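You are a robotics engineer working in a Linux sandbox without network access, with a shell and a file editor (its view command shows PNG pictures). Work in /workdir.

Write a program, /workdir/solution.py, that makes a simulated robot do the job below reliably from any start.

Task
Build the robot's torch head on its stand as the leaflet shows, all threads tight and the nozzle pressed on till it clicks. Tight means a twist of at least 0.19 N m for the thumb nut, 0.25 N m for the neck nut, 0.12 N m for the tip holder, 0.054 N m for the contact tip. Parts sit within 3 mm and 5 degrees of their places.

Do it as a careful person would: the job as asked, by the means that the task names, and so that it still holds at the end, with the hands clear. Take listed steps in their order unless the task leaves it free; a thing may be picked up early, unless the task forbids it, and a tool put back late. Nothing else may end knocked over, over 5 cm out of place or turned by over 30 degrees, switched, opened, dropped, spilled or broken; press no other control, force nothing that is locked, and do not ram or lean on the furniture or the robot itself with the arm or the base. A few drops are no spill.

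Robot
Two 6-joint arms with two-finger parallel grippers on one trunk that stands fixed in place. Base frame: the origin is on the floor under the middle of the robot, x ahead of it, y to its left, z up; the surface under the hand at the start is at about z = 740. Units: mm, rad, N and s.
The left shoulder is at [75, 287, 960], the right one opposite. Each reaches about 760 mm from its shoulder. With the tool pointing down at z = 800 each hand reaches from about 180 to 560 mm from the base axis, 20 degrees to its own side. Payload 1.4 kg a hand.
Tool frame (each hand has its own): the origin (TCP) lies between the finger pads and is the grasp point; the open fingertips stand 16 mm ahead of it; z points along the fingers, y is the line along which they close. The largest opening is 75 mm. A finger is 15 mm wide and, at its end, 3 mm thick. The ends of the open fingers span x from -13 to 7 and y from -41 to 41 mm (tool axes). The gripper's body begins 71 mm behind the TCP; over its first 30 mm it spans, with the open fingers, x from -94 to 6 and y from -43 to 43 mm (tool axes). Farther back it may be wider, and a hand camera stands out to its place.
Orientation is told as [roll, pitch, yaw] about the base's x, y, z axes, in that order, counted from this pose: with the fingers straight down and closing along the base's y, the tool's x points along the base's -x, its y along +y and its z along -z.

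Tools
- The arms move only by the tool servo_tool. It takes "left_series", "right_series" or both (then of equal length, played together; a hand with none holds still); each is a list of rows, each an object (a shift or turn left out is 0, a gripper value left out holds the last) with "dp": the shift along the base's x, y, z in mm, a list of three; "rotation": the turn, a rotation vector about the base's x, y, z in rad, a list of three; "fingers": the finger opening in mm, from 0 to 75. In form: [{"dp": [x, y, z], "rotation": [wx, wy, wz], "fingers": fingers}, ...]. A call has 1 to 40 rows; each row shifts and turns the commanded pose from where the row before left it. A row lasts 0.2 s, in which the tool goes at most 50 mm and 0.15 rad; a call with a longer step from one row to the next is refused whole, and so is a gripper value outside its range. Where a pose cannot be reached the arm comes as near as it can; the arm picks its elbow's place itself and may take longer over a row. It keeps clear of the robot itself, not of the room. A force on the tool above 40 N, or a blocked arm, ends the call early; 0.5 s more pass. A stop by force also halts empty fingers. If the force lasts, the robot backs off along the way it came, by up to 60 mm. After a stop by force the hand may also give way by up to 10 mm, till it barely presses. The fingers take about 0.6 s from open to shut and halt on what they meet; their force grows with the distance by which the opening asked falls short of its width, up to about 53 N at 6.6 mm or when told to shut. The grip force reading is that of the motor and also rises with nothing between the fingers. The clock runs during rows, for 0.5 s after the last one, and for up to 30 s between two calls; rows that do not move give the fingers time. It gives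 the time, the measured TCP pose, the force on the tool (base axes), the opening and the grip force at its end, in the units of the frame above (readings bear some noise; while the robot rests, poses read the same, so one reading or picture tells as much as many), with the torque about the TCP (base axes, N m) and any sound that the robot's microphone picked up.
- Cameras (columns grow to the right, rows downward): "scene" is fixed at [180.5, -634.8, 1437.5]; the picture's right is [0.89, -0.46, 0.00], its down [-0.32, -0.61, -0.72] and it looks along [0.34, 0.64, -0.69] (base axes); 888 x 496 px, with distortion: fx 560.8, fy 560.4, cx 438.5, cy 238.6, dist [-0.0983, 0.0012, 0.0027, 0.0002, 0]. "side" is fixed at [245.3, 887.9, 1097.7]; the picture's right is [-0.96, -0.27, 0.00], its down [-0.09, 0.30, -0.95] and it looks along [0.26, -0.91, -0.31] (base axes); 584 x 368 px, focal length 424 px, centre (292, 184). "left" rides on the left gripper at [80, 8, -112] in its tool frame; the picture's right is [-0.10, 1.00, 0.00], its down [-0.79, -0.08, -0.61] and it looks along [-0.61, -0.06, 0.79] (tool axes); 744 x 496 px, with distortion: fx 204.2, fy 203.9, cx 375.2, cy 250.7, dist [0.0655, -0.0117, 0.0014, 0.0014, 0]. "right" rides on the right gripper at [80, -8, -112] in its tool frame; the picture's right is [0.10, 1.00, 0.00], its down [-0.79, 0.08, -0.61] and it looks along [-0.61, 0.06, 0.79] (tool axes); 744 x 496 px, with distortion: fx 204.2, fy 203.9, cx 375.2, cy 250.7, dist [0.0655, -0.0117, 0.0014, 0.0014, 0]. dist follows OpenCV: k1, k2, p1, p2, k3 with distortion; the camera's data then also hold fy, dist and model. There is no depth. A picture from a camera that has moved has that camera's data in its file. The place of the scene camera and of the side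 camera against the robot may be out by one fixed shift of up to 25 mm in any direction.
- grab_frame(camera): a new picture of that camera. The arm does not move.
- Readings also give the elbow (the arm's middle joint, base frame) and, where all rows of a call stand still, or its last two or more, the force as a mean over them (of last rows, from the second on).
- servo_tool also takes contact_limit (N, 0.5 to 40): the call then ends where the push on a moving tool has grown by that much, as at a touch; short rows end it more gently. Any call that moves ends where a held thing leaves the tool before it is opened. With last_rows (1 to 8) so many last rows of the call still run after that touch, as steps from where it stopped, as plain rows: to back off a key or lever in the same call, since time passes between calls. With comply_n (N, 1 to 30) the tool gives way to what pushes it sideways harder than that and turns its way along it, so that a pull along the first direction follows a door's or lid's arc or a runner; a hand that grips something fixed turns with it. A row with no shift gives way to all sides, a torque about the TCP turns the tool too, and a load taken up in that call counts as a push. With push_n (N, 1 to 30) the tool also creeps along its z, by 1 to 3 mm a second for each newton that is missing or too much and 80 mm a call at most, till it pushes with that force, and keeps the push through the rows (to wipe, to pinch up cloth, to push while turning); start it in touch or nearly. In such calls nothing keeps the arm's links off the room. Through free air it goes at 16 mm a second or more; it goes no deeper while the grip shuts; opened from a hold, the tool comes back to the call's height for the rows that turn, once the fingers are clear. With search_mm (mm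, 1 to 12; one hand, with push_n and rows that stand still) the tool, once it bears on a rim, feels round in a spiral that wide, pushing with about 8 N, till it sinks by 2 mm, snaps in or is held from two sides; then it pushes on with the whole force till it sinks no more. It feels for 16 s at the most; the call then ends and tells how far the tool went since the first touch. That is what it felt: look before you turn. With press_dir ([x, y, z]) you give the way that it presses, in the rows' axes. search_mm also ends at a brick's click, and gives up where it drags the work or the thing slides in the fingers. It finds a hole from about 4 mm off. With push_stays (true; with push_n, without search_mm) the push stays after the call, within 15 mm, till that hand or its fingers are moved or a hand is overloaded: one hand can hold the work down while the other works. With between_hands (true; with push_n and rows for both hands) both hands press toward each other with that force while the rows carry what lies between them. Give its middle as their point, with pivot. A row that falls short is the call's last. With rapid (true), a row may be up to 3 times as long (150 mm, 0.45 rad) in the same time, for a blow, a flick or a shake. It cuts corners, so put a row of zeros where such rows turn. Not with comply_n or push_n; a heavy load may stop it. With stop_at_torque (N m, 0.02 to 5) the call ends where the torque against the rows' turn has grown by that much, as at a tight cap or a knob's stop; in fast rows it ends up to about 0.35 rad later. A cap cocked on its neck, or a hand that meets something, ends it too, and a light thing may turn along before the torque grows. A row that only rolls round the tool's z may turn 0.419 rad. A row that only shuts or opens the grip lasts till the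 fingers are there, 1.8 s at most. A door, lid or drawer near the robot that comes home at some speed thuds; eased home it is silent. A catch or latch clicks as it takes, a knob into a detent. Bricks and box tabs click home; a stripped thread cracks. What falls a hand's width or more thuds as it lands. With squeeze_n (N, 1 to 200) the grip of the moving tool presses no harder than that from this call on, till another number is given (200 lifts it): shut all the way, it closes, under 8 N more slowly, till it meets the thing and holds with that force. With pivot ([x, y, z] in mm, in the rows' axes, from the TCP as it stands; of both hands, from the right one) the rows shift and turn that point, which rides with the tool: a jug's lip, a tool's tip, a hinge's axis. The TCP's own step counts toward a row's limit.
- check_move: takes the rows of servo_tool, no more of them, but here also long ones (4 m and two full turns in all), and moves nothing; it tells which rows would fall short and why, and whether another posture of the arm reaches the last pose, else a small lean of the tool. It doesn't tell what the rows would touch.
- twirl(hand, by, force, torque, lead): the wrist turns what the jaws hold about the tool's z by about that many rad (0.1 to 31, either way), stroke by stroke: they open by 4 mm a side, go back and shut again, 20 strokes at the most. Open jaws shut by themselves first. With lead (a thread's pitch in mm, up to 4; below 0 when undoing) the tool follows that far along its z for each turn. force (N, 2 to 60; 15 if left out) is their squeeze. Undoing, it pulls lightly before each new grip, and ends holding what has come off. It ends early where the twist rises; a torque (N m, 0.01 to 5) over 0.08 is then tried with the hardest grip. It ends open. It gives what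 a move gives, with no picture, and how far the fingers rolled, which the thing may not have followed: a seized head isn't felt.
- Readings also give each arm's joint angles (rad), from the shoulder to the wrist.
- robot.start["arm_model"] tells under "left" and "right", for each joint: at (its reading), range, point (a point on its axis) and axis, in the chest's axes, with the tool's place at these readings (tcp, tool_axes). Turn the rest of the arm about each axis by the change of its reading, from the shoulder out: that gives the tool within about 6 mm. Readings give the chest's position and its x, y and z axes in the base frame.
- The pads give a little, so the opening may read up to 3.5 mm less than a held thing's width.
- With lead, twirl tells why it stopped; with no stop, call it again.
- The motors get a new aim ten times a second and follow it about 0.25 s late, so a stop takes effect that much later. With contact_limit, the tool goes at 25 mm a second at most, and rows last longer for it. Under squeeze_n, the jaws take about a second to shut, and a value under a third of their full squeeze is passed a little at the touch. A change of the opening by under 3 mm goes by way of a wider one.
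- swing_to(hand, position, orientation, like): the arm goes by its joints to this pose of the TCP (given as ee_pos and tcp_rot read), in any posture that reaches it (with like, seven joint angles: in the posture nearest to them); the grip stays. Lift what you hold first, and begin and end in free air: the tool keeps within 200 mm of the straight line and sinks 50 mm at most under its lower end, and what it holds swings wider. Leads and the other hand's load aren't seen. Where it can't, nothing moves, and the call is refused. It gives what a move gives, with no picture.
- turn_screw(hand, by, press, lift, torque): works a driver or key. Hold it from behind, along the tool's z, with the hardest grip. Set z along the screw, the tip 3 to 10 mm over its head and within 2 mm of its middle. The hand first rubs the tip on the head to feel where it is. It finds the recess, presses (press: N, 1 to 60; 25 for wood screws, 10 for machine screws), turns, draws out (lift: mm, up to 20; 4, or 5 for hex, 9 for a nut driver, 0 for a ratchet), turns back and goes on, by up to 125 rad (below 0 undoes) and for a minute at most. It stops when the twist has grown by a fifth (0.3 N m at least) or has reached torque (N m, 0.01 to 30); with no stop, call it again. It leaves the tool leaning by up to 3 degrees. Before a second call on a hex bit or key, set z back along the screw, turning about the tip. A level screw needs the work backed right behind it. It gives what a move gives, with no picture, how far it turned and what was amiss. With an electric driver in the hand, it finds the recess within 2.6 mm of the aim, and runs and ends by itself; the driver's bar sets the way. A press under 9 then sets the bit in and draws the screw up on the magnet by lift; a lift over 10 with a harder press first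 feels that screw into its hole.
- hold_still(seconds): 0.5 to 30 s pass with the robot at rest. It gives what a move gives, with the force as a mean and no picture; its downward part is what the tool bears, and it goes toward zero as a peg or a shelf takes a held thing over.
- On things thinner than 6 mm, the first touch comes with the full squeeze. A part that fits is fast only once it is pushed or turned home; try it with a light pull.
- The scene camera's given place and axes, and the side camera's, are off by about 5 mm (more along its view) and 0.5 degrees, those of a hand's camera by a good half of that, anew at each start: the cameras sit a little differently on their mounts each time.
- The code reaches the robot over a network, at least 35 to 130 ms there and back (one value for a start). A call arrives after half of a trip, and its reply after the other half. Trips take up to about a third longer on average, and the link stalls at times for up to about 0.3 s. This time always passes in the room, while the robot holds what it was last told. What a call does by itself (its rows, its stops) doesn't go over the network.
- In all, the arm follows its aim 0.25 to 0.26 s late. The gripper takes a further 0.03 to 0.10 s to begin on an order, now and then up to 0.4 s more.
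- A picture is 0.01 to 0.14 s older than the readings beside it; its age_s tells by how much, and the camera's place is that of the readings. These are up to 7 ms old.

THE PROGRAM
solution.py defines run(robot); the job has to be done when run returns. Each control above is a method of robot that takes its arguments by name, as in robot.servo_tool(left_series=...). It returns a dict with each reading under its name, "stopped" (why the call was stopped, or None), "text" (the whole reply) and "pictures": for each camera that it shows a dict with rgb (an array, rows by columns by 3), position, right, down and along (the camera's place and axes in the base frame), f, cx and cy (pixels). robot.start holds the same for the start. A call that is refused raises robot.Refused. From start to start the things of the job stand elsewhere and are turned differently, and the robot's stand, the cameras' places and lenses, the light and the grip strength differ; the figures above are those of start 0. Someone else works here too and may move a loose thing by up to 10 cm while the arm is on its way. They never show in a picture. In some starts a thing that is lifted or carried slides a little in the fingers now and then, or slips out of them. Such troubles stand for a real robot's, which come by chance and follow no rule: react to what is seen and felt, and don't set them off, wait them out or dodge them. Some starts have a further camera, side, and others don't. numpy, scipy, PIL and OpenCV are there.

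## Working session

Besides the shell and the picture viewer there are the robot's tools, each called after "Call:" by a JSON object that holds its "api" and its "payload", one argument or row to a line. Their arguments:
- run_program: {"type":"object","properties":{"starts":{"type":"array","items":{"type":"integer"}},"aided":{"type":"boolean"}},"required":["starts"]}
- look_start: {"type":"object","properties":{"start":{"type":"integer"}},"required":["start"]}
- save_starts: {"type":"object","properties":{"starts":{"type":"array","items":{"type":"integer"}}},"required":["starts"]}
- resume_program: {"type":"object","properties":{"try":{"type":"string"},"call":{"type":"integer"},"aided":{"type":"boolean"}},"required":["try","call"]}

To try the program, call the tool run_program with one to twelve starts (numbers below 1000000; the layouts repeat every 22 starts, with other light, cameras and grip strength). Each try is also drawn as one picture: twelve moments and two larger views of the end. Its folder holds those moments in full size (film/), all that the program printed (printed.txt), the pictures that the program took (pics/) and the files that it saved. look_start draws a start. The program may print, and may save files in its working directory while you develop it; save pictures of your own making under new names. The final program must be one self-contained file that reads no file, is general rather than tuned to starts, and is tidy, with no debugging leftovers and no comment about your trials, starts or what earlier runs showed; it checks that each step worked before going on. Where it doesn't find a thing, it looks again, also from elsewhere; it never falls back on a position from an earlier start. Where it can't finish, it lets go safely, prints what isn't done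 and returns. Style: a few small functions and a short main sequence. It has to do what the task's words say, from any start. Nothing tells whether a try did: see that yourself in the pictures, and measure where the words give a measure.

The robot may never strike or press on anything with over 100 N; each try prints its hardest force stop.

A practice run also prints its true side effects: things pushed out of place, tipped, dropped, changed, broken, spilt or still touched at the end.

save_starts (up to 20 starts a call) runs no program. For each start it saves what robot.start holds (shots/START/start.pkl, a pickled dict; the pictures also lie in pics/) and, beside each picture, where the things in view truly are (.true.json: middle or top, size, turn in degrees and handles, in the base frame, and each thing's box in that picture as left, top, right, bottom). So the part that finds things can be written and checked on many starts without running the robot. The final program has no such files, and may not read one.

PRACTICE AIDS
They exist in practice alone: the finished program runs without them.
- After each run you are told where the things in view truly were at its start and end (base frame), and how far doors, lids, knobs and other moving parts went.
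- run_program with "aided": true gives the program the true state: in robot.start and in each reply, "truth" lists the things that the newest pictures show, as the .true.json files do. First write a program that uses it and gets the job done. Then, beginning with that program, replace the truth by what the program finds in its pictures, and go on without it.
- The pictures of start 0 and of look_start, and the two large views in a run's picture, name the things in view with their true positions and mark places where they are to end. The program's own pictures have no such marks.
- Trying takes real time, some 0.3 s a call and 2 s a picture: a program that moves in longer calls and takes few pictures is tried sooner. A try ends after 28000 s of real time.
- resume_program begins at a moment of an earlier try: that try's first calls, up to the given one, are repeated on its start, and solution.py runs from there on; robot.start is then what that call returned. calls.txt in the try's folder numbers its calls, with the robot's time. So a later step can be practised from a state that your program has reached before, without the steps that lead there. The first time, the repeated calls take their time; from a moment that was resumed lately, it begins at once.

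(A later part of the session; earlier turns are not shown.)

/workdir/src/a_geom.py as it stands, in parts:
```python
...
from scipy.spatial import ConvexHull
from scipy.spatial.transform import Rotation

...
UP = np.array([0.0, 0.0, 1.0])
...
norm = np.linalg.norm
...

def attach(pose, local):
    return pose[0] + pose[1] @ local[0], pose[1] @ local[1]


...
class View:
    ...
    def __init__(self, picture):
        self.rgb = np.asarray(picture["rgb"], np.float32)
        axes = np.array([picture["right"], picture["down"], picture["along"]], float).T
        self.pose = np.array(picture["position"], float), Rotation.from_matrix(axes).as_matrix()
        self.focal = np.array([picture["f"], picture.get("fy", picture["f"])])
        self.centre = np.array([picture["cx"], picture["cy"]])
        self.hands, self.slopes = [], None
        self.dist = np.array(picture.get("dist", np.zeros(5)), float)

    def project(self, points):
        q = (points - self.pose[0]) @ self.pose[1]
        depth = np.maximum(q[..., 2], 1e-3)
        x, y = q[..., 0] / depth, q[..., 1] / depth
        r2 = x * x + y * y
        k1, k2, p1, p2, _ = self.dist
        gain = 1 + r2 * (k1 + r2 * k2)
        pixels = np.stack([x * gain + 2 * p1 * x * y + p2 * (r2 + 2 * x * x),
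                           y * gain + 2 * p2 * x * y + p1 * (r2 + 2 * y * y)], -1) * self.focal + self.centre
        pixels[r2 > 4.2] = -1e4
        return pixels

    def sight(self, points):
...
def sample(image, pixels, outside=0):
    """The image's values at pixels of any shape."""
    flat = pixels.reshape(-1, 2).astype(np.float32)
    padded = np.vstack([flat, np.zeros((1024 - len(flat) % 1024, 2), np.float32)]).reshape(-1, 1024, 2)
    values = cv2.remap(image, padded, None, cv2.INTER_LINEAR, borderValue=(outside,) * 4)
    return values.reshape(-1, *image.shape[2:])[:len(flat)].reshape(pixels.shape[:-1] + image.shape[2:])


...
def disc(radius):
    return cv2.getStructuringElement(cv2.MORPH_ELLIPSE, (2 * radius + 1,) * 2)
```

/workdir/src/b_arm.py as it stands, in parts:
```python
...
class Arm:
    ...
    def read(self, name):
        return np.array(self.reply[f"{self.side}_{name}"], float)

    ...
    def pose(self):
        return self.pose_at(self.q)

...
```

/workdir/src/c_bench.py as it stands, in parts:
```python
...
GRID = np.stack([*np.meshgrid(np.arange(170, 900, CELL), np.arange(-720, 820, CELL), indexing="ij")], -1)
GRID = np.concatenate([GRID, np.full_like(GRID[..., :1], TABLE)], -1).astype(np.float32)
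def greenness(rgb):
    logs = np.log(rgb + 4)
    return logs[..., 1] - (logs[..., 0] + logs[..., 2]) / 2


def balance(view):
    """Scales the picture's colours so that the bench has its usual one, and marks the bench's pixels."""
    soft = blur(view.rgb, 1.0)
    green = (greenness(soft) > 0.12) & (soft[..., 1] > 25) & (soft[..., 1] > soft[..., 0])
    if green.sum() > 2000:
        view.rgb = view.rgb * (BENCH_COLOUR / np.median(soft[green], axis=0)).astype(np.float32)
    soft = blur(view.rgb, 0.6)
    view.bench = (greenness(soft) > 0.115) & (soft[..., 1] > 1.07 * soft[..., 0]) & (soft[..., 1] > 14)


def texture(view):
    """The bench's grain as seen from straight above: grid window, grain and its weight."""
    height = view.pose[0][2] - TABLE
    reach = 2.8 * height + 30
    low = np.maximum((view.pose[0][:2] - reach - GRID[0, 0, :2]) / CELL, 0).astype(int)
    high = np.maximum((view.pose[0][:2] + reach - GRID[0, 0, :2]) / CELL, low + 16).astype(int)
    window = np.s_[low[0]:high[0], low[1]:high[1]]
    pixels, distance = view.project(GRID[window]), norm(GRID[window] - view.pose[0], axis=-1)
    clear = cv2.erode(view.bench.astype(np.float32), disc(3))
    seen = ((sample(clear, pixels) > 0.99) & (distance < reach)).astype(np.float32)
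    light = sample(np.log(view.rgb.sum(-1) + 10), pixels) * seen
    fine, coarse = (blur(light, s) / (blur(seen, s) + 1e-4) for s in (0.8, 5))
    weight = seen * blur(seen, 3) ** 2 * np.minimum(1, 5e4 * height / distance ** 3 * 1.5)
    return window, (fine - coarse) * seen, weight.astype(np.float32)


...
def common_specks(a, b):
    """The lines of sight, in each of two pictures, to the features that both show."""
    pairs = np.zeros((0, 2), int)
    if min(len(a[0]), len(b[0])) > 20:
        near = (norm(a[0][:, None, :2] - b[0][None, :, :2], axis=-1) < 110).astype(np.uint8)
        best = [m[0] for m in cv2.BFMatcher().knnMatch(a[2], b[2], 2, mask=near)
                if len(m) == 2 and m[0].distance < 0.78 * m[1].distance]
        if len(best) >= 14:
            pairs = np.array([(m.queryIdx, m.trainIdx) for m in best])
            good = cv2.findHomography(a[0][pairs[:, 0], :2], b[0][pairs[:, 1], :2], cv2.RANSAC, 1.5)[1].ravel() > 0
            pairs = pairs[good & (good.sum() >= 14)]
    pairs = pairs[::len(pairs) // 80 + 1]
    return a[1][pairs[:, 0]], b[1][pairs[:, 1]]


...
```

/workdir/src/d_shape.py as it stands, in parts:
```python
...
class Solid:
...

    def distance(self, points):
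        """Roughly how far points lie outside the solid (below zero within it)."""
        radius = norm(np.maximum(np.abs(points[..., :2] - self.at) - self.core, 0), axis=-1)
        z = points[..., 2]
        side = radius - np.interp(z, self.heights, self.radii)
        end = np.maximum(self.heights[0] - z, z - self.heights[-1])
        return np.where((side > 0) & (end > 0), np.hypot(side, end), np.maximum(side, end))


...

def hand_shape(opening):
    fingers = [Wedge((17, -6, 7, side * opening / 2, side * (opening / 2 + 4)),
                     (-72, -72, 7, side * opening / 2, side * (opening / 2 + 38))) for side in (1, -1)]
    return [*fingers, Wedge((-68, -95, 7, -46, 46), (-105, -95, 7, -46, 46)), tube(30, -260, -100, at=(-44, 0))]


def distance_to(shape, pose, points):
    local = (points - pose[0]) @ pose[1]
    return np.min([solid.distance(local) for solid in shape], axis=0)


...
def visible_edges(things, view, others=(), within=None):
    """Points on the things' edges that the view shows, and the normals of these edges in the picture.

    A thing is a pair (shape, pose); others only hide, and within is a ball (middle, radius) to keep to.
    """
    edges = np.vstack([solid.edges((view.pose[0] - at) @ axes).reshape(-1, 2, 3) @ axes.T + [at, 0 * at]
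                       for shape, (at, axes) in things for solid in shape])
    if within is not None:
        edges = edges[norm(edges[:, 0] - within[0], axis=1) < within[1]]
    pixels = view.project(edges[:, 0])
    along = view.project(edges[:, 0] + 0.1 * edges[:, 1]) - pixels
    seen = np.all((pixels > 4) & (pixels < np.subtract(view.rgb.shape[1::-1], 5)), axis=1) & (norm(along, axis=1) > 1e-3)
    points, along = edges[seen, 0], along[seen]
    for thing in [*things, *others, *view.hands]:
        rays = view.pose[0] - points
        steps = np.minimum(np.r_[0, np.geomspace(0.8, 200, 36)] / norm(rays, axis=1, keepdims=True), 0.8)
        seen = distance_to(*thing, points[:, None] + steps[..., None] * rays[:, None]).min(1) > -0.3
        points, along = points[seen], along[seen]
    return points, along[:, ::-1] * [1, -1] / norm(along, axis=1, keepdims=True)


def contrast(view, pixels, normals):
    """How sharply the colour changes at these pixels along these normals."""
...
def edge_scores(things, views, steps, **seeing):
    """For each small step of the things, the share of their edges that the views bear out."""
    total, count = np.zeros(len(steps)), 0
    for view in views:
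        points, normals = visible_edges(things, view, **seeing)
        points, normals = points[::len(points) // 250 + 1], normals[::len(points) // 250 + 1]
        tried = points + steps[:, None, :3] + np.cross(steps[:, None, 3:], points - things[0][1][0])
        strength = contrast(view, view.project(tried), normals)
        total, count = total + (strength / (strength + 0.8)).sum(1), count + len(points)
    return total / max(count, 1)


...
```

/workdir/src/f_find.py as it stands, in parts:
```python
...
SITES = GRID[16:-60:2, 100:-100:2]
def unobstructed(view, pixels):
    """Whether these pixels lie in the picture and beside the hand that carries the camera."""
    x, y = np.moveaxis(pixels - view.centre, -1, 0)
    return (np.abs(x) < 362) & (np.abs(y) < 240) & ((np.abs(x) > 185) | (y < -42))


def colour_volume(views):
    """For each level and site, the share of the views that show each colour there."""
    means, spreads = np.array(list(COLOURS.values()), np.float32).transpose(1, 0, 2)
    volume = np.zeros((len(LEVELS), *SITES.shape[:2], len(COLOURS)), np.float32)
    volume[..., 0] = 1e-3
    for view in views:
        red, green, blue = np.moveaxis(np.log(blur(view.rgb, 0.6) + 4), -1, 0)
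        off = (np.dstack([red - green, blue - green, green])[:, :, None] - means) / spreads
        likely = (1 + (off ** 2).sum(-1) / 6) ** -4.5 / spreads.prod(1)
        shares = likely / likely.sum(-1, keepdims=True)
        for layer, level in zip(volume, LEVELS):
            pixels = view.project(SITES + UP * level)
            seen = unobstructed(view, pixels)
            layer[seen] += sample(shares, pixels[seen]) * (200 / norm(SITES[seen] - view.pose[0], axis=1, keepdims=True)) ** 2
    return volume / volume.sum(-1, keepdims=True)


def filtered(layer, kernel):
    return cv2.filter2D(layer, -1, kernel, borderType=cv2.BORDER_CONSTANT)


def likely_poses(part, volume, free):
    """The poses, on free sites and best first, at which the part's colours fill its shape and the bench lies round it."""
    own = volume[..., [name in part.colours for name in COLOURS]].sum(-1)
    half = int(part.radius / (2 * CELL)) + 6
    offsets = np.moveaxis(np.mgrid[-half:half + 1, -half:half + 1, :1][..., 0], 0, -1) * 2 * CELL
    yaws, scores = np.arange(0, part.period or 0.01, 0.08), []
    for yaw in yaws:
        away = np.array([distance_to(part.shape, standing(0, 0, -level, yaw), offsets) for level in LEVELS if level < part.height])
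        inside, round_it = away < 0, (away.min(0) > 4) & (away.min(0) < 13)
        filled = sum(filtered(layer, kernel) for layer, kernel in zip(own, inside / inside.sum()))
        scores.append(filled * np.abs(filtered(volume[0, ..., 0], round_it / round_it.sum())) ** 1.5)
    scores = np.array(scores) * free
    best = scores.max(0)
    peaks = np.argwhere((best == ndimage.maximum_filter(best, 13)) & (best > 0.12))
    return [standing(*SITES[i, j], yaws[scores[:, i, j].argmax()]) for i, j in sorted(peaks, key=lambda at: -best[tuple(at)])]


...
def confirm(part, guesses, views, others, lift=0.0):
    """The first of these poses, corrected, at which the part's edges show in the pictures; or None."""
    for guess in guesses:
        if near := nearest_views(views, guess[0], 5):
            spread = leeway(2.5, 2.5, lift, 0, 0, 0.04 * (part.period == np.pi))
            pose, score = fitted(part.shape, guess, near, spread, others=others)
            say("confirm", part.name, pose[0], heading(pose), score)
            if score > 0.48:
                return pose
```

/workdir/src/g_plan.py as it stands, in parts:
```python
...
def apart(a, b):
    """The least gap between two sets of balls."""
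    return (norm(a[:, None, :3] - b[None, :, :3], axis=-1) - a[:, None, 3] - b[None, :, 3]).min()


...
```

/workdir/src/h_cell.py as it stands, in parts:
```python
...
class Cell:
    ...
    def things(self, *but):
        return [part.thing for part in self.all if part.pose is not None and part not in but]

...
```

Call:
{"api": "run_program", "payload": {
  "starts": [44,45,46,47,48,49,50,51,52,53,54,55]
}}

```text
start 44: the program ran to its end; ended at 124 s after 44 calls; force stops 0; side effects: none; picture: runs/043_start44/film.png
truly, at the start (base frame, mm): insulating plate middle [340.0, 234.0, 745.0], turned 81.0 degrees; torch body middle [334.0, -47.0, 766.0], turned -141.0 degrees; rubber boot middle [616.0, 336.0, 755.0], turned 130.0 degrees; torch neck middle [570.0, -155.0, 808.0], turned -90.0 degrees; wire liner middle [570.0, -215.0, 768.0], turned -90.0 degrees; insulator sleeve middle [303.0, -259.0, 747.0], turned -19.0 degrees; gas diffuser middle [607.0, -104.0, 746.0], turned -173.0 degrees; thumb nut middle [594.0, 96.0, 749.0], turned 169.0 degrees; thumb nut middle [287.0, 435.0, 749.0], turned -5.0 degrees; neck nut middle [420.0, -338.0, 749.0], turned -171.0 degrees; tip holder middle [486.0, -124.0, 758.0], turned 170.0 degrees; contact tip middle [570.0, -270.0, 791.0], turned -90.0 degrees; gas nozzle middle [392.0, -184.0, 777.0], turned -43.0 degrees
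truly, at the end (base frame, mm): insulating plate middle [340.0, 234.0, 745.0], turned 81.0 degrees; torch body middle [334.0, -47.0, 766.0], turned -141.0 degrees; rubber boot middle [616.0, 336.0, 755.0], turned 130.0 degrees; torch neck middle [570.0, -155.0, 808.0], turned -90.0 degrees; wire liner middle [570.0, -215.0, 768.0], turned -90.0 degrees; insulator sleeve middle [303.0, -259.0, 747.0], turned -19.0 degrees; gas diffuser middle [607.0, -104.0, 746.0], turned -173.0 degrees; thumb nut middle [594.0, 96.0, 749.0], turned 169.0 degrees; thumb nut middle [287.0, 435.0, 749.0], turned -5.0 degrees; neck nut middle [420.0, -338.0, 749.0], turned -171.0 degrees; tip holder middle [486.0, -124.0, 758.0], turned 170.0 degrees; contact tip middle [570.0, -270.0, 791.0], turned -90.0 degrees; gas nozzle middle [392.0, -184.0, 777.0], turned -43.0 degrees; leaflet middle [806.0, -71.0, 873.0], turned -90.0 degrees
[] [713.75 -92.5  740.  ] -0.0373658686876297 44 487

start 45: the program ran to its end; ended at 114 s after 42 calls; force stops 0; side effects: none; picture: runs/043_start45/film.png
truly, at the start (base frame, mm): insulating plate middle [475.0, 368.0, 745.0], turned 146.0 degrees; torch body middle [327.0, 175.0, 766.0], turned -180.0 degrees; rubber boot middle [632.0, 403.0, 755.0], turned -48.0 degrees; torch neck middle [570.0, -5.0, 808.0], turned -90.0 degrees; wire liner middle [570.0, -65.0, 768.0], turned -90.0 degrees; insulator sleeve middle [627.0, -253.0, 747.0], turned -39.0 degrees; gas diffuser middle [458.0, -205.0, 746.0], turned -44.0 degrees; thumb nut middle [442.0, 609.0, 749.0], turned 104.0 degrees; thumb nut middle [437.0, 548.0, 749.0], turned 64.0 degrees; neck nut middle [572.0, 130.0, 749.0], turned 114.0 degrees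; tip holder middle [611.0, -176.0, 758.0], turned -105.0 degrees; contact tip middle [570.0, -120.0, 791.0], turned -90.0 degrees; gas nozzle middle [430.0, 142.0, 777.0], turned 79.0 degrees
truly, at the end (base frame, mm): insulating plate middle [475.0, 368.0, 745.0], turned 146.0 degrees; torch body middle [327.0, 175.0, 766.0], turned -180.0 degrees; rubber boot middle [632.0, 403.0, 755.0], turned -48.0 degrees; torch neck middle [570.0, -5.0, 808.0], turned -90.0 degrees; wire liner middle [570.0, -65.0, 768.0], turned -90.0 degrees; insulator sleeve middle [627.0, -253.0, 747.0], turned -39.0 degrees; gas diffuser middle [458.0, -205.0, 746.0], turned -44.0 degrees; thumb nut middle [442.0, 609.0, 749.0], turned 104.0 degrees; thumb nut middle [437.0, 548.0, 749.0], turned 64.0 degrees; neck nut middle [572.0, 130.0, 749.0], turned 114.0 degrees; tip holder middle [611.0, -176.0, 758.0], turned -105.0 degrees; contact tip middle [570.0, -120.0, 791.0], turned -90.0 degrees; gas nozzle middle [430.0, 142.0, 777.0], turned 79.0 degrees; leaflet middle [738.0, 117.0, 873.0], turned -81.0 degrees
[] [646.25  93.75 740.  ] 0.128910630941391 42 477

start 46: the program ran to its end; ended at 118 s after 43 calls; force stops 0; side effects: none; picture: runs/043_start46/film.png
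truly, at the start (base frame, mm): insulating plate middle [276.0, 270.0, 745.0], turned 108.0 degrees; torch body middle [542.0, 234.0, 766.0], turned 31.0 degrees; rubber boot middle [641.0, 386.0, 755.0], turned 47.0 degrees; torch neck middle [570.0, -105.0, 808.0], turned -90.0 degrees; wire liner middle [570.0, -165.0, 768.0], turned -90.0 degrees; insulator sleeve middle [421.0, -171.0, 747.0], turned -28.0 degrees; gas diffuser middle [563.0, 102.0, 746.0], turned -148.0 degrees; thumb nut middle [582.0, 495.0, 749.0], turned -35.0 degrees; thumb nut middle [391.0, 100.0, 749.0], turned 23.0 degrees; neck nut middle [493.0, -252.0, 749.0], turned 111.0 degrees; tip holder middle [492.0, -79.0, 758.0], turned 58.0 degrees; contact tip middle [570.0, -220.0, 791.0], turned -90.0 degrees; gas nozzle middle [368.0, -26.0, 777.0], turned 160.0 degrees
truly, at the end (base frame, mm): insulating plate middle [276.0, 270.0, 745.0], turned 108.0 degrees; torch body middle [542.0, 234.0, 766.0], turned 31.0 degrees; rubber boot middle [641.0, 386.0, 755.0], turned 47.0 degrees; torch neck middle [570.0, -105.0, 808.0], turned -90.0 degrees; wire liner middle [570.0, -165.0, 768.0], turned -90.0 degrees; insulator sleeve middle [421.0, -171.0, 747.0], turned -28.0 degrees; gas diffuser middle [563.0, 102.0, 746.0], turned -148.0 degrees; thumb nut middle [582.0, 495.0, 749.0], turned -35.0 degrees; thumb nut middle [391.0, 100.0, 749.0], turned 23.0 degrees; neck nut middle [493.0, -252.0, 749.0], turned 111.0 degrees; tip holder middle [492.0, -79.0, 758.0], turned 58.0 degrees; contact tip middle [570.0, -220.0, 791.0], turned -90.0 degrees; gas nozzle middle [368.0, -26.0, 777.0], turned 160.0 degrees; leaflet middle [806.0, 17.0, 873.0], turned -86.0 degrees
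[] [716.25  10.   740.  ] 0.07504674047231676 43 429

start 47: the program ran to its end; ended at 117 s after 43 calls; force stops 0; side effects: none; picture: runs/043_start47/film.png
truly, at the start (base frame, mm): insulating plate middle [334.0, 59.0, 745.0], turned 114.0 degrees; torch body middle [509.0, 485.0, 766.0], turned -100.0 degrees; rubber boot middle [321.0, 249.0, 755.0], turned 96.0 degrees; torch neck middle [570.0, -155.0, 808.0], turned -90.0 degrees; wire liner middle [570.0, -215.0, 768.0], turned -90.0 degrees; insulator sleeve middle [422.0, 11.0, 747.0], turned -71.0 degrees; gas diffuser middle [309.0, -210.0, 746.0], turned 22.0 degrees; thumb nut middle [547.0, 120.0, 749.0], turned 174.0 degrees; thumb nut middle [553.0, 22.0, 749.0], turned -140.0 degrees; neck nut middle [562.0, -373.0, 749.0], turned -88.0 degrees; tip holder middle [614.0, 8.0, 758.0], turned -153.0 degrees; contact tip middle [570.0, -270.0, 791.0], turned -90.0 degrees; gas nozzle middle [346.0, -159.0, 777.0], turned 111.0 degrees
truly, at the end (base frame, mm): insulating plate middle [334.0, 59.0, 745.0], turned 114.0 degrees; torch body middle [509.0, 485.0, 766.0], turned -100.0 degrees; rubber boot middle [321.0, 249.0, 755.0], turned 96.0 degrees; torch neck middle [570.0, -155.0, 808.0], turned -90.0 degrees; wire liner middle [570.0, -215.0, 768.0], turned -90.0 degrees; insulator sleeve middle [422.0, 11.0, 747.0], turned -71.0 degrees; gas diffuser middle [309.0, -210.0, 746.0], turned 22.0 degrees; thumb nut middle [547.0, 120.0, 749.0], turned 174.0 degrees; thumb nut middle [553.0, 22.0, 749.0], turned -140.0 degrees; neck nut middle [562.0, -373.0, 749.0], turned -88.0 degrees; tip holder middle [614.0, 8.0, 758.0], turned -153.0 degrees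; contact tip middle [570.0, -270.0, 791.0], turned -90.0 degrees; gas nozzle middle [346.0, -159.0, 777.0], turned 111.0 degrees; leaflet middle [783.0, 23.0, 873.0], turned -80.0 degrees
[] [687.5    6.25 740.  ] 0.17301091551780698 43 438

start 48: the program did not end by itself; ended at 116 s after 42 calls; force stops 0; side effects: none; picture: runs/043_start48/film.png
truly, at the start (base frame, mm): insulating plate middle [256.0, 155.0, 745.0], turned -17.0 degrees; torch body middle [361.0, -1.0, 766.0], turned 35.0 degrees; rubber boot middle [303.0, 286.0, 755.0], turned -141.0 degrees; torch neck middle [570.0, -205.0, 808.0], turned -90.0 degrees; wire liner middle [570.0, -265.0, 768.0], turned -90.0 degrees; insulator sleeve middle [435.0, -204.0, 747.0], turned -179.0 degrees; gas diffuser middle [605.0, 48.0, 746.0], turned -51.0 degrees; thumb nut middle [567.0, 258.0, 749.0], turned 134.0 degrees; thumb nut middle [488.0, 372.0, 749.0], turned 118.0 degrees; neck nut middle [508.0, -424.0, 749.0], turned 114.0 degrees; tip holder middle [606.0, -21.0, 758.0], turned 175.0 degrees; contact tip middle [570.0, -320.0, 791.0], turned -90.0 degrees; gas nozzle middle [654.0, -330.0, 777.0], turned 32.0 degrees
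truly, at the end (base frame, mm): insulating plate middle [256.0, 155.0, 745.0], turned -17.0 degrees; torch body middle [361.0, -1.0, 766.0], turned 35.0 degrees; rubber boot middle [303.0, 286.0, 755.0], turned -141.0 degrees; torch neck middle [570.0, -205.0, 808.0], turned -90.0 degrees; wire liner middle [570.0, -265.0, 768.0], turned -90.0 degrees; insulator sleeve middle [435.0, -204.0, 747.0], turned -179.0 degrees; gas diffuser middle [605.0, 48.0, 746.0], turned -51.0 degrees; thumb nut middle [567.0, 258.0, 749.0], turned 134.0 degrees; thumb nut middle [488.0, 372.0, 749.0], turned 118.0 degrees; neck nut middle [508.0, -424.0, 749.0], turned 114.0 degrees; tip holder middle [606.0, -21.0, 758.0], turned 175.0 degrees; contact tip middle [570.0, -320.0, 791.0], turned -90.0 degrees; gas nozzle middle [654.0, -330.0, 777.0], turned 32.0 degrees; leaflet middle [774.0, -4.0, 873.0], turned -86.0 degrees

start 49: the program ran to its end; ended at 115 s after 42 calls; force stops 0; side effects: none; picture: runs/043_start49/film.png
truly, at the start (base frame, mm): insulating plate middle [489.0, 389.0, 745.0], turned 51.0 degrees; torch body middle [697.0, 389.0, 766.0], turned 179.0 degrees; rubber boot middle [343.0, 491.0, 755.0], turned 106.0 degrees; torch neck middle [570.0, -55.0, 808.0], turned -90.0 degrees; wire liner middle [570.0, -115.0, 768.0], turned -90.0 degrees; insulator sleeve middle [650.0, -14.0, 747.0], turned 91.0 degrees; gas diffuser middle [519.0, 294.0, 746.0], turned 38.0 degrees; thumb nut middle [497.0, 552.0, 749.0], turned -171.0 degrees; thumb nut middle [613.0, 171.0, 749.0], turned -100.0 degrees; neck nut middle [425.0, 106.0, 749.0], turned -159.0 degrees; tip holder middle [562.0, 16.0, 758.0], turned 26.0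 degrees; contact tip middle [570.0, -170.0, 791.0], turned -90.0 degrees; gas nozzle middle [378.0, 14.0, 777.0], turned -58.0 degrees
truly, at the end (base frame, mm): insulating plate middle [489.0, 389.0, 745.0], turned 51.0 degrees; torch body middle [697.0, 389.0, 766.0], turned 179.0 degrees; rubber boot middle [343.0, 491.0, 755.0], turned 106.0 degrees; torch neck middle [570.0, -55.0, 808.0], turned -90.0 degrees; wire liner middle [570.0, -115.0, 768.0], turned -90.0 degrees; insulator sleeve middle [650.0, -14.0, 747.0], turned 91.0 degrees; gas diffuser middle [519.0, 294.0, 746.0], turned 38.0 degrees; thumb nut middle [497.0, 552.0, 749.0], turned -171.0 degrees; thumb nut middle [613.0, 171.0, 749.0], turned -100.0 degrees; neck nut middle [425.0, 106.0, 749.0], turned -159.0 degrees; tip holder middle [562.0, 16.0, 758.0], turned 26.0 degrees; contact tip middle [570.0, -170.0, 791.0], turned -90.0 degrees; gas nozzle middle [378.0, 14.0, 777.0], turned -58.0 degrees; leaflet middle [799.0, 32.0, 873.0], turned -87.0 degrees
[] [710.     3.75 740.  ] 0.023518044501543045 42 478

start 50: the program ran to its end; ended at 117 s after 43 calls; force stops 0; side effects: none; picture: runs/043_start50/film.png
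truly, at the start (base frame, mm): insulating plate middle [359.0, 209.0, 745.0], turned 33.0 degrees; torch body middle [572.0, 254.0, 766.0], turned 124.0 degrees; rubber boot middle [464.0, 417.0, 755.0], turned 32.0 degrees; torch neck middle [570.0, -105.0, 808.0], turned -90.0 degrees; wire liner middle [570.0, -165.0, 768.0], turned -90.0 degrees; insulator sleeve middle [324.0, 49.0, 747.0], turned 99.0 degrees; gas diffuser middle [382.0, -65.0, 746.0], turned -58.0 degrees; thumb nut middle [690.0, 385.0, 749.0], turned -136.0 degrees; thumb nut middle [381.0, 120.0, 749.0], turned 51.0 degrees; neck nut middle [397.0, -199.0, 749.0], turned -22.0 degrees; tip holder middle [588.0, 96.0, 758.0], turned -147.0 degrees; contact tip middle [570.0, -220.0, 791.0], turned -90.0 degrees; gas nozzle middle [472.0, -269.0, 777.0], turned -57.0 degrees
truly, at the end (base frame, mm): insulating plate middle [359.0, 209.0, 745.0], turned 33.0 degrees; torch body middle [572.0, 254.0, 766.0], turned 124.0 degrees; rubber boot middle [464.0, 417.0, 755.0], turned 32.0 degrees; torch neck middle [570.0, -105.0, 808.0], turned -90.0 degrees; wire liner middle [570.0, -165.0, 768.0], turned -90.0 degrees; insulator sleeve middle [324.0, 49.0, 747.0], turned 99.0 degrees; gas diffuser middle [382.0, -65.0, 746.0], turned -58.0 degrees; thumb nut middle [690.0, 385.0, 749.0], turned -136.0 degrees; thumb nut middle [381.0, 120.0, 749.0], turned 51.0 degrees; neck nut middle [397.0, -199.0, 749.0], turned -22.0 degrees; tip holder middle [588.0, 96.0, 758.0], turned -147.0 degrees; contact tip middle [570.0, -220.0, 791.0], turned -90.0 degrees; gas nozzle middle [472.0, -269.0, 777.0], turned -57.0 degrees; leaflet middle [800.0, -35.0, 873.0], turned -90.0 degrees
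[] [707.5  -16.25 740.  ] 0.01680500991642475 43 440

start 51: the program ran to its end; ended at 122 s after 44 calls; force stops 0; side effects: none; picture: runs/043_start51/film.png
truly, at the start (base frame, mm): insulating plate middle [338.0, 163.0, 745.0], turned -15.0 degrees; torch body middle [649.0, 501.0, 766.0], turned -36.0 degrees; rubber boot middle [416.0, 330.0, 755.0], turned -63.0 degrees; torch neck middle [570.0, -5.0, 808.0], turned -90.0 degrees; wire liner middle [570.0, -65.0, 768.0], turned -90.0 degrees; insulator sleeve middle [468.0, -10.0, 747.0], turned -139.0 degrees; gas diffuser middle [352.0, -53.0, 746.0], turned -75.0 degrees; thumb nut middle [544.0, 574.0, 749.0], turned -28.0 degrees; thumb nut middle [508.0, 425.0, 749.0], turned -132.0 degrees; neck nut middle [535.0, -239.0, 749.0], turned 54.0 degrees; tip holder middle [511.0, -94.0, 758.0], turned 89.0 degrees; contact tip middle [570.0, -120.0, 791.0], turned -90.0 degrees; gas nozzle middle [480.0, -138.0, 777.0], turned 167.0 degrees
truly, at the end (base frame, mm): insulating plate middle [338.0, 163.0, 745.0], turned -15.0 degrees; torch body middle [649.0, 501.0, 766.0], turned -36.0 degrees; rubber boot middle [416.0, 330.0, 755.0], turned -63.0 degrees; torch neck middle [570.0, -5.0, 808.0], turned -90.0 degrees; wire liner middle [570.0, -65.0, 768.0], turned -90.0 degrees; insulator sleeve middle [468.0, -10.0, 747.0], turned -139.0 degrees; gas diffuser middle [352.0, -53.0, 746.0], turned -75.0 degrees; thumb nut middle [544.0, 574.0, 749.0], turned -28.0 degrees; thumb nut middle [508.0, 425.0, 749.0], turned -132.0 degrees; neck nut middle [535.0, -239.0, 749.0], turned 54.0 degrees; tip holder middle [511.0, -94.0, 758.0], turned 89.0 degrees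; contact tip middle [570.0, -120.0, 791.0], turned -90.0 degrees; gas nozzle middle [480.0, -138.0, 777.0], turned 167.0 degrees; leaflet middle [792.0, 96.0, 873.0], turned -96.0 degrees
[] [692.5 110.  740. ] -0.09495170414447784 44 484

start 52: the program ran to its end; ended at 123 s after 43 calls; force stops 0; side effects: none; picture: runs/043_start52/film.png
truly, at the start (base frame, mm): insulating plate middle [380.0, 104.0, 745.0], turned 41.0 degrees; torch body middle [625.0, 286.0, 766.0], turned 17.0 degrees; rubber boot middle [493.0, 351.0, 755.0], turned -94.0 degrees; torch neck middle [570.0, -155.0, 808.0], turned -90.0 degrees; wire liner middle [570.0, -215.0, 768.0], turned -90.0 degrees; insulator sleeve middle [495.0, -150.0, 747.0], turned 78.0 degrees; gas diffuser middle [520.0, 137.0, 746.0], turned 129.0 degrees; thumb nut middle [291.0, 269.0, 749.0], turned -125.0 degrees; thumb nut middle [573.0, 483.0, 749.0], turned -163.0 degrees; neck nut middle [705.0, -280.0, 749.0], turned 48.0 degrees; tip holder middle [472.0, -276.0, 758.0], turned 39.0 degrees; contact tip middle [570.0, -270.0, 791.0], turned -90.0 degrees; gas nozzle middle [372.0, -288.0, 777.0], turned 170.0 degrees
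truly, at the end (base frame, mm): insulating plate middle [380.0, 104.0, 745.0], turned 41.0 degrees; torch body middle [625.0, 286.0, 766.0], turned 17.0 degrees; rubber boot middle [493.0, 351.0, 755.0], turned -94.0 degrees; torch neck middle [570.0, -155.0, 808.0], turned -90.0 degrees; wire liner middle [570.0, -215.0, 768.0], turned -90.0 degrees; insulator sleeve middle [495.0, -150.0, 747.0], turned 78.0 degrees; gas diffuser middle [520.0, 137.0, 746.0], turned 129.0 degrees; thumb nut middle [291.0, 269.0, 749.0], turned -125.0 degrees; thumb nut middle [573.0, 483.0, 749.0], turned -163.0 degrees; neck nut middle [705.0, -280.0, 749.0], turned 48.0 degrees; tip holder middle [472.0, -276.0, 758.0], turned 39.0 degrees; contact tip middle [570.0, -270.0, 791.0], turned -90.0 degrees; gas nozzle middle [372.0, -288.0, 777.0], turned 170.0 degrees; leaflet middle [805.0, 5.0, 873.0], turned -88.0 degrees
[] [708.75   7.5  740.  ] 0.04344387352466583 43 439

start 53: the program ran to its end; ended at 119 s after 43 calls; force stops 0; side effects: none; picture: runs/043_start53/film.png
truly, at the start (base frame, mm): insulating plate middle [396.0, 327.0, 745.0], turned -78.0 degrees; torch body middle [425.0, 550.0, 766.0], turned -118.0 degrees; rubber boot middle [618.0, 135.0, 755.0], turned 172.0 degrees; torch neck middle [570.0, -5.0, 808.0], turned -90.0 degrees; wire liner middle [570.0, -65.0, 768.0], turned -90.0 degrees; insulator sleeve middle [404.0, 1.0, 747.0], turned -108.0 degrees; gas diffuser middle [488.0, -261.0, 746.0], turned 110.0 degrees; thumb nut middle [550.0, 330.0, 749.0], turned 47.0 degrees; thumb nut middle [752.0, 565.0, 749.0], turned -175.0 degrees; neck nut middle [483.0, 294.0, 749.0], turned -139.0 degrees;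 tip holder middle [521.0, -12.0, 758.0], turned 161.0 degrees; contact tip middle [570.0, -120.0, 791.0], turned -90.0 degrees; gas nozzle middle [378.0, -182.0, 777.0], turned 0.0 degrees
truly, at the end (base frame, mm): insulating plate middle [396.0, 327.0, 745.0], turned -78.0 degrees; torch body middle [425.0, 550.0, 766.0], turned -118.0 degrees; rubber boot middle [618.0, 135.0, 755.0], turned 172.0 degrees; torch neck middle [570.0, -5.0, 808.0], turned -90.0 degrees; wire liner middle [570.0, -65.0, 768.0], turned -90.0 degrees; insulator sleeve middle [404.0, 1.0, 747.0], turned -108.0 degrees; gas diffuser middle [488.0, -261.0, 746.0], turned 110.0 degrees; thumb nut middle [550.0, 330.0, 749.0], turned 47.0 degrees; thumb nut middle [752.0, 565.0, 749.0], turned -175.0 degrees; neck nut middle [483.0, 294.0, 749.0], turned -139.0 degrees; tip holder middle [521.0, -12.0, 758.0], turned 161.0 degrees; contact tip middle [570.0, -120.0, 791.0], turned -90.0 degrees; gas nozzle middle [378.0, -182.0, 777.0], turned 0.0 degrees
[] [686.25 157.5  740.  ] -0.07393915951251982 43 485

start 54: the program ran to its end; ended at 117 s after 43 calls; force stops 0; side effects: none; picture: runs/043_start54/film.png
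truly, at the start (base frame, mm): insulating plate middle [328.0, 289.0, 745.0], turned 42.0 degrees; torch body middle [345.0, 1.0, 766.0], turned 54.0 degrees; rubber boot middle [582.0, 229.0, 755.0], turned -59.0 degrees; torch neck middle [570.0, -105.0, 808.0], turned -90.0 degrees; wire liner middle [570.0, -165.0, 768.0], turned -90.0 degrees; insulator sleeve middle [297.0, -284.0, 747.0], turned 132.0 degrees; gas diffuser middle [637.0, -259.0, 746.0], turned -12.0 degrees; thumb nut middle [520.0, 413.0, 749.0], turned 98.0 degrees; thumb nut middle [509.0, 271.0, 749.0], turned -59.0 degrees; neck nut middle [497.0, -181.0, 749.0], turned -137.0 degrees; tip holder middle [573.0, 59.0, 758.0], turned -46.0 degrees; contact tip middle [570.0, -220.0, 791.0], turned -90.0 degrees; gas nozzle middle [518.0, -413.0, 777.0], turned 172.0 degrees
truly, at the end (base frame, mm): insulating plate middle [328.0, 289.0, 745.0], turned 42.0 degrees; torch body middle [345.0, 1.0, 766.0], turned 54.0 degrees; rubber boot middle [582.0, 229.0, 755.0], turned -59.0 degrees; torch neck middle [570.0, -105.0, 808.0], turned -90.0 degrees; wire liner middle [570.0, -165.0, 768.0], turned -90.0 degrees; insulator sleeve middle [297.0, -284.0, 747.0], turned 132.0 degrees; gas diffuser middle [637.0, -259.0, 746.0], turned -12.0 degrees; thumb nut middle [520.0, 413.0, 749.0], turned 98.0 degrees; thumb nut middle [509.0, 271.0, 749.0], turned -59.0 degrees; neck nut middle [497.0, -181.0, 749.0], turned -137.0 degrees; tip holder middle [573.0, 59.0, 758.0], turned -46.0 degrees; contact tip middle [570.0, -220.0, 791.0], turned -90.0 degrees; leaflet middle [767.0, 24.0, 873.0], turned -89.0 degrees
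[] [666.25  21.25 740.  ] 0.007362560369074345 43 441

start 55: the program ran to its end; ended at 113 s after 42 calls; force stops 0; side effects: none; picture: runs/043_start55/film.png
truly, at the start (base frame, mm): insulating plate middle [453.0, 340.0, 745.0], turned -53.0 degrees; torch body middle [608.0, 281.0, 766.0], turned 100.0 degrees; rubber boot middle [514.0, 207.0, 755.0], turned -91.0 degrees; torch neck middle [570.0, -105.0, 808.0], turned -90.0 degrees; wire liner middle [570.0, -165.0, 768.0], turned -90.0 degrees; insulator sleeve middle [451.0, -233.0, 747.0], turned -20.0 degrees; gas diffuser middle [408.0, 130.0, 746.0], turned 158.0 degrees; thumb nut middle [566.0, 453.0, 749.0], turned -15.0 degrees; thumb nut middle [446.0, 225.0, 749.0], turned 147.0 degrees; neck nut middle [334.0, -141.0, 749.0], turned -100.0 degrees; tip holder middle [452.0, -82.0, 758.0], turned 126.0 degrees; contact tip middle [570.0, -220.0, 791.0], turned -90.0 degrees; gas nozzle middle [637.0, -245.0, 777.0], turned 31.0 degrees
truly, at the end (base frame, mm): insulating plate middle [453.0, 340.0, 745.0], turned -53.0 degrees; torch body middle [608.0, 281.0, 766.0], turned 100.0 degrees; rubber boot middle [514.0, 207.0, 755.0], turned -91.0 degrees; torch neck middle [570.0, -105.0, 808.0], turned -90.0 degrees; wire liner middle [570.0, -165.0, 768.0], turned -90.0 degrees; insulator sleeve middle [451.0, -233.0, 747.0], turned -20.0 degrees; gas diffuser middle [408.0, 130.0, 746.0], turned 158.0 degrees; thumb nut middle [566.0, 453.0, 749.0], turned -15.0 degrees; thumb nut middle [446.0, 225.0, 749.0], turned 147.0 degrees; neck nut middle [334.0, -141.0, 749.0], turned -100.0 degrees; tip holder middle [452.0, -82.0, 758.0], turned 126.0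 degrees; contact tip middle [570.0, -220.0, 791.0], turned -90.0 degrees; gas nozzle middle [637.0, -245.0, 777.0], turned 31.0 degrees; leaflet middle [809.0, 57.0, 873.0], turned -74.0 degrees
[] [728.75  31.25 740.  ] 0.280678004026413 42 465
```

```bash
cd /workdir; cat top.txt | head -50; ls runs/043_start48; cat runs/043_start48/printed.txt | tail; cat runs/043_start48/log.txt; cat runs/043_start44/log.txt; df -h /workdir | tail -1; du -sh runs
```

```text
top - 21:46:13 up  4:33,  0 users,  load average: 0.44, 0.70, 0.49
Tasks: 74 total, 1 running, 73 sleep, 0 d-sleep, 0 stopped, 0 zombie
%Cpu(s):  0.6 us,  0.3 sy,  0.0 ni, 99.1 id,  0.0 wa,  0.0 hi,  0.0 si,  0.0 st 
MiB Mem :   3987.3 total,   3322.5 free,    343.7 used,    542.3 buff/cache     
MiB Swap:      0.0 total,      0.0 free,      0.0 used.   3643.5 avail Mem 

  PID USER      PR  NI    VIRT    RES    SHR S  %CPU  %MEM     TIME+ COMMAND
  441 root      20   0   24156  18544   5636 S   1.0   0.5   3:24.28 python3.13
    1 root      10 -10   67752  13512  10052 S   0.4   0.3   0:59.16 process_a+
 5190 root      20   0       0      0      0 I   0.4   0.0   0:06.32 kdamond.0
   18 root      rt   0       0      0      0 S   0.2   0.0   0:00.09 migration+
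    2 root      20   0       0      0      0 S   0.0   0.0   0:00.00 kthreadd
    3 root      20   0       0      0      0 S   0.0   0.0   0:00.00 pool_work+
    4 root       0 -20       0      0      0 I   0.0   0.0   0:00.00 kworker/R+
top - 21:46:38 up  4:34,  0 users,  load average: 0.29, 0.64, 0.47
Tasks: 82 total, 1 running, 81 sleep, 0 d-sleep, 0 stopped, 0 zombie
%Cpu(s): 14.1 us,  3.8 sy,  0.0 ni, 79.2 id,  2.7 wa,  0.0 hi,  0.2 si,  0.0 st 
MiB Mem :   3987.3 total,   3091.9 free,    531.6 used,    585.1 buff/cache     
MiB Swap:      0.0 total,      0.0 free,      0.0 used.   3455.7 avail Mem 

  PID USER      PR  NI    VIRT    RES    SHR S  %CPU  %MEM     TIME+ COMMAND
 5814 agent     20   0  413620 102440  47668 S  15.6   2.5   0:00.78 python3.13
 5822 agent     20   0  413628 102608  47808 S  13.2   2.5   0:00.66 python3.13
 5811 agent     20   0   20196  16232   8700 S   1.6   0.4   0:00.08 python3.13
  441 root      20   0   24156  18544   5636 S   1.4   0.5   3:24.58 python3.13
    1 root      10 -10   71176  16264  10052 S   1.2   0.4   0:59.25 process_a+
 5819 agent     20   0   20184  16284   8760 S   1.0   0.4   0:00.05 python3.13
 5190 root      20   0       0      0      0 I   0.2   0.0   0:06.37 kdamond.0
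top - 21:47:03 up  4:34,  0 users,  load average: 0.25, 0.60, 0.46
Tasks: 90 total, 1 running, 89 sleep, 0 d-sleep, 0 stopped, 0 zombie
%Cpu(s):  5.1 us,  1.3 sy,  0.0 ni, 93.3 id,  0.0 wa,  0.0 hi,  0.0 si,  0.3 st 
MiB Mem :   3987.3 total,   2972.6 free,    714.1 used,    521.7 buff/cache     
MiB Swap:      0.0 total,      0.0 free,      0.0 used.   3273.2 avail Mem 

  PID USER      PR  NI    VIRT    RES    SHR S  %CPU  %MEM     TIME+ COMMAND
 5814 agent     20   0  446056 136968  49660 S   2.8   3.4   0:01.32 python3.13
 5831 agent     20   0  441724 132840  49920 S   2.4   3.3   0:00.94 python3.13
 5822 agent     20   0  446064 137168  49860 S   2.2   3.4   0:01.15 python3.13
 5839 agent     20   0  441728 132880  49944 S   2.0   3.3   0:01.30 python3.13
  441 root      20   0   24156  18544   5636 S   1.0   0.5   3:24.90 python3.13
    1 root      10 -10   73100  17684  10052 S   0.8   0.4   0:59.47 process_a+
 5836 agent     20   0   19308  15608   8760 S   0.6   0.4   0:00.17 python3.13
top - 21:47:29 up  4:35,  0 users,  load average: 0.23, 0.57, 0.45
Tasks: 90 total, 1 running, 89 sleep, 0 d-sleep, 0 stopped, 0 zombie
%Cpu(s):  6.1 us,  0.9 sy,  0.0 ni, 92.9 id,  0.0 wa,  0.0 hi,  0.0 si,  0.1 st 
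MiB Mem :   3987.3 total,   2912.7 free,    788.5 used,    507.2 buff/cache     
MiB Swap:      0.0 total,      0.0 free,      0.0 used.   3198.7 avail Mem 

  PID USER      PR  NI    VIRT    RES    SHR S  %CPU  %MEM     TIME+ COMMAND
 5814 agent     20   0  476328 167340  49660 S   3.2   4.1   0:02.05 python3.13
calls.txt
film
film.png
pics
printed.txt
solution.py
   44   329 confirm stand [494.48 -14.6  740.  ] 1.54 0.72
   44   385 confirm rack [ 568.09 -232.23  740.  ] 1.53 0.69
   44   401 confirm insulating plate [351.1  223.84 740.  ] 1.39 0.76
   44   429 confirm torch body [336.8  -56.97 740.  ] 0.66 0.71
   44   435 confirm rubber boot [630.87 317.66 740.  ] 0.0 0.72
   44   441 confirm neck nut [ 414.63 -350.96  740.  ] 0.0 0.78
   44   446 confirm insulator sleeve [ 299.07 -267.39  740.  ] 0.0 0.72
   44   452 confirm gas nozzle [ 390.63 -195.84  740.  ] 0.0 0.69
   44   459 confirm torch neck [ 569.76 -172.14  764.  ] 1.53 0.64
   44   463 confirm thumb nut [601.08  77.93 740.  ] 0.0 0.69
   44   470 confirm thumb nut [304.84 427.04 740.  ] 0.0 0.65
   44   476 confirm gas diffuser [ 608.08 -121.96  740.  ] 0.0 0.75
   44   481 confirm tip holder [ 486.82 -138.39  740.  ] 0.0 0.72
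   44   484 confirm contact tip [ 566.17 -287.28  775.  ] 1.53 0.65
   44   487 confirm wire liner [ 567.88 -232.19  744.  ] 1.53 0.68
   44   487 #0 survey 0 [0. 0. 0.] [0. 0. 0.] [(0.0,), (0.0,), (0.0,), (0.0,), (0.0,), (0.0,), (0.0,), (0.0,), (0.0,), (0.0,), (0.0,), (0.0,), (0.0,), (0.0,), (0.0,), (0.0,), (0.0,), (0.0,), (0.0,), (0.0,)]
   44   487 state 0 calls 44
/dev/vda        252G  4.0G   78G   5% /
1.3G	runscat: runs/043_start48/log.txt: No such file or directory
```

```bash
cd /workdir && python3 - <<'E'
def sub(f,a,b,n=1):
    s=open(f).read(); assert s.count(a)>=1,(f,a); open(f,'w').write(s.replace(a,b) if n==0 else s.replace(a,b,n))
sub('src/a_geom.py','from scipy.spatial.transform','from scipy.spatial.distance import cdist\nfrom scipy.spatial.transform')
sub('src/a_geom.py','''        q = (points - self.pose[0]) @ self.pose[1]
        depth = np.maximum(q[..., 2], 1e-3)
        x, y = q[..., 0] / depth, q[..., 1] / depth
        r2 = x * x + y * y
        k1, k2, p1, p2, _ = self.dist
        gain = 1 + r2 * (k1 + r2 * k2)
        pixels = np.stack([x * gain + 2 * p1 * x * y + p2 * (r2 + 2 * x * x),
                           y * gain + 2 * p2 * x * y + p1 * (r2 + 2 * y * y)], -1) * self.focal + self.centre
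        pixels[r2 > 4.2] = -1e4
        return pixels
''','''        x, y, depth = local(self.pose, points)
        x, y = (side / np.maximum(depth, 1) for side in (x, y))
        r2 = x * x + y * y
        k1, k2, p1, p2, _ = self.dist
        gain = 1 + r2 * (k1 + r2 * k2) + 2 * (p1 * y + p2 * x)
        column = np.where((r2 < 4.2) & (depth > 1), (x * gain + p2 * r2) * self.focal[0] + self.centre[0], -1e4)
        return np.stack([column, (y * gain + p1 * r2) * self.focal[1] + self.centre[1]], -1)
''')
sub('src/a_geom.py','''        self.focal = np.array([picture["f"], picture.get("fy", picture["f"])])
        self.centre = np.array([picture["cx"], picture["cy"]])
        self.dist = np.array(picture.get("dist", np.zeros(5)), float)
''','''        self.focal = float(picture["f"]), float(picture.get("fy", picture["f"]))
        self.centre = float(picture["cx"]), float(picture["cy"])
        self.dist = [float(term) for term in picture.get("dist", [0] * 5)]
''')
sub('src/a_geom.py','''def attach(pose, local):
    return pose[0] + pose[1] @ local[0], pose[1] @ local[1]
''','''def attach(pose, inner):
    return pose[0] + pose[1] @ inner[0], pose[1] @ inner[1]


def local(pose, points):
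    """The x, the y and the z of points in the pose's own axes."""
    at, axes = (part.astype(points.dtype) for part in pose)
    return (axes.T @ points.reshape(-1, 3).T - (at @ axes)[:, None]).reshape(3, *points.shape[:-1])
''')
sub('src/d_shape.py','''    def distance(self, points):
        """Roughly how far points lie outside the solid (below zero within it)."""
        radius = norm(np.maximum(np.abs(points[..., :2] - self.at) - self.core, 0), axis=-1)
        z = points[..., 2]
        side = radius - np.interp(z, self.heights, self.radii)
        end = np.maximum(self.heights[0] - z, z - self.heights[-1])
        return np.where((side > 0) & (end > 0), np.hypot(side, end), np.maximum(side, end))
''','''    def distance(self, x, y, z):
        """Roughly how far points lie outside the solid (below zero within it)."""
        if self.at.any() or self.core.any():
            x, y = (np.maximum(np.abs(side - at) - core, 0) for side, at, core in zip((x, y), self.at, self.core))
        radius = self.radii[0] if self.radii[0] == self.radii[-1] else np.interp(z, self.heights, self.radii)
        side, end = np.sqrt(x * x + y * y) - radius, np.maximum(self.heights[0] - z, z - self.heights[-1])
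        return np.where((side > 0) & (end > 0), np.sqrt(side * side + end * end), np.maximum(side, end))
''')
sub('src/d_shape.py','''    def distance(self, points):
        return (points @ self.planes[:, :3].T + self.planes[:, 3]).max(-1)
''','''    def distance(self, x, y, z):
        return functools.reduce(np.maximum, (a * x + b * y + c * z + d for a, b, c, d in self.planes.tolist()))
''')
sub('src/d_shape.py','''    local = (points - pose[0]) @ pose[1]
    return np.min([solid.distance(local) for solid in shape], axis=0)
''','''    own = local(pose, points)
    return functools.reduce(np.minimum, (solid.distance(*own) for solid in shape))
''')
sub('src/d_shape.py','''    for thing in [*things, *others, *view.hands]:
        rays = view.pose[0] - points
        steps = np.minimum(np.r_[0, np.geomspace(0.8, 200, 36)] / norm(rays, axis=1, keepdims=True), 0.8)
        seen = distance_to(*thing, points[:, None] + steps[..., None] * rays[:, None]).min(1) > -0.3
        points, along = points[seen], along[seen]
''','''    rays = view.pose[0] - points
    steps = np.minimum(np.r_[0, np.geomspace(0.8, 200, 36)] / norm(rays, axis=1, keepdims=True), 0.8)
    rays = points[:, None] + steps[..., None] * rays[:, None]
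    for thing in [*things, *others, *view.hands]:
        if distance_to(*thing, rays[::15, ::2]).min(initial=99) < 15:
            seen = distance_to(*thing, rays).min(1) > -0.3
            points, along, rays = points[seen], along[seen], rays[seen]
''')
sub('src/d_shape.py','def hand_shape(opening):','@functools.lru_cache\ndef hand_shape(opening):')
sub('src/d_shape.py','''        strength = contrast(view, view.project(tried), normals)''','''        strength = contrast(view, view.project(tried.astype(np.float32)), normals.astype(np.float32))''')
sub('src/d_shape.py','''        tried = points + steps[:, None, :3] + np.cross(steps[:, None, 3:], points - things[0][1][0])
''','''        ways = np.r_[np.eye(3)[:, None] + 0 * points, np.cross(np.eye(3)[:, None], points - things[0][1][0])]
        tried = points + np.tensordot(steps, ways, 1)
''')
sub('src/c_bench.py','''        near = (norm(a[0][:, None, :2] - b[0][None, :, :2], axis=-1) < 110).astype(np.uint8)''','''        near = (cdist(a[0], b[0]) < 110).astype(np.uint8)''')
sub('src/c_bench.py','''    pixels, distance = view.project(GRID[window]), norm(GRID[window] - view.pose[0], axis=-1)
''','''    coarse = GRID[window][::8, ::8]
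    shown = np.argwhere((sample(view.bench, view.project(coarse)) > 0) & (norm(coarse - view.pose[0], axis=-1) < reach))
    if len(shown):
        low, high = low + 8 * shown.min(0), low + 8 * shown.max(0) + 16
        window = np.s_[low[0]:high[0], low[1]:high[1]]
    pixels, distance = view.project(GRID[window]), np.sqrt((local(view.pose, GRID[window]) ** 2).sum(0))
''')
sub('src/c_bench.py',"    view.bench = (greenness(soft) > 0.115) & (soft[..., 1] > 1.07 * soft[..., 0]) & (soft[..., 1] > 14)","    view.bench = np.uint8((greenness(soft) > 0.115) & (soft[..., 1] > 1.07 * soft[..., 0]) & (soft[..., 1] > 14))")
sub('src/c_bench.py',"cv2.erode(view.bench.astype(np.float32), disc(3))","cv2.erode(view.bench, disc(3)).astype(np.float32)")
sub('src/c_bench.py',"np.log(view.rgb.sum(-1) + 10)","np.log(view.raw @ view.gain + 10)")
sub('src/c_bench.py',"    reach = 2.8 * height + 30","    reach = min(2.8 * height + 30, 680)")
sub('src/g_plan.py',"(norm(a[:, None, :3] - b[None, :, :3], axis=-1) - a[:, None, 3] - b[None, :, 3]).min()","(cdist(a[:, :3], b[:, :3]) - a[:, None, 3] - b[None, :, 3]).min()")
sub('src/f_find.py',"view.project(SITES + UP * level)","view.project(SITES + np.float32([0, 0, level]))")
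sub('src/f_find.py',"cv2.filter2D(layer, -1, kernel, border","cv2.filter2D(layer, -1, kernel.astype(np.float32), border")
sub('src/f_find.py',"np.arange(0, part.period or 0.01, 0.08)","np.arange(0, part.period or 0.01, 0.1)")
sub('src/f_find.py',"0.04 * (part.period == np.pi)","0.045 * (part.period == np.pi)")
sub('src/f_find.py',"    x, y = np.moveaxis(pixels - view.centre, -1, 0)","    x, y = pixels[..., 0] - view.centre[0], pixels[..., 1] - view.centre[1]")
E
python3 t25.py | cut -c1-150
```

```text
start 0.0 120 96
views 0.8 142 142
cal 14.6 234 189
bench 15.6 234 189
vol 18.4 234 212
survey 29.9 234 227
[]
         1838198 function calls (1837809 primitive calls) in 29.121 seconds

   Ordered by: internal time
   List reduced from 335 to 16 due to restriction <16>

   ncalls  tottime  percall  cumtime  percall filename:lineno(function)
      675    5.537    0.008    5.537    0.008 {filter2D}
       20    5.032    0.252    5.032    0.252 {method 'detectAndCompute' of 'cv2.Feature2D' objects}
      190    1.334    0.007    1.334    0.007 {built-in method scipy.spatial._distance_pybind.cdist_euclidean}
      190    1.260    0.007    1.260    0.007 {method 'knnMatch' of 'cv2.DescriptorMatcher' objects}
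      147    1.251    0.009    1.251    0.009 {findHomography}
    11191    1.129    0.000    1.605    0.000 /workdir/src/d_shape.py:43(distance)
        1    0.992    0.992    2.804    2.804 /workdir/src/f_find.py:29(colour_volume)
      615    0.770    0.001    0.770    0.001 {remap}
      285    0.746    0.003    0.746    0.003 {GaussianBlur}
     6643    0.672    0.000    0.821    0.000 /workdir/src/a_geom.py:62(local)
     2135    0.565    0.000    1.188    0.001 /workdir/src/a_geom.py:107(project)
    57133    0.499    0.000    0.499    0.000 {Rodrigues}
    10504    0.385    0.000    0.770    0.000 /workdir/src/c_bench.py:73(disagreement)
       65    0.373    0.006    1.153    0.018 /workdir/src/d_shape.py:107(slopes)
       40    0.372    0.009    2.215    0.055 /workdir/src/c_bench.py:26(texture)
     7040    0.371    0.000    0.878    0.000 /workdir/src/b_arm.py:29(forward)
```

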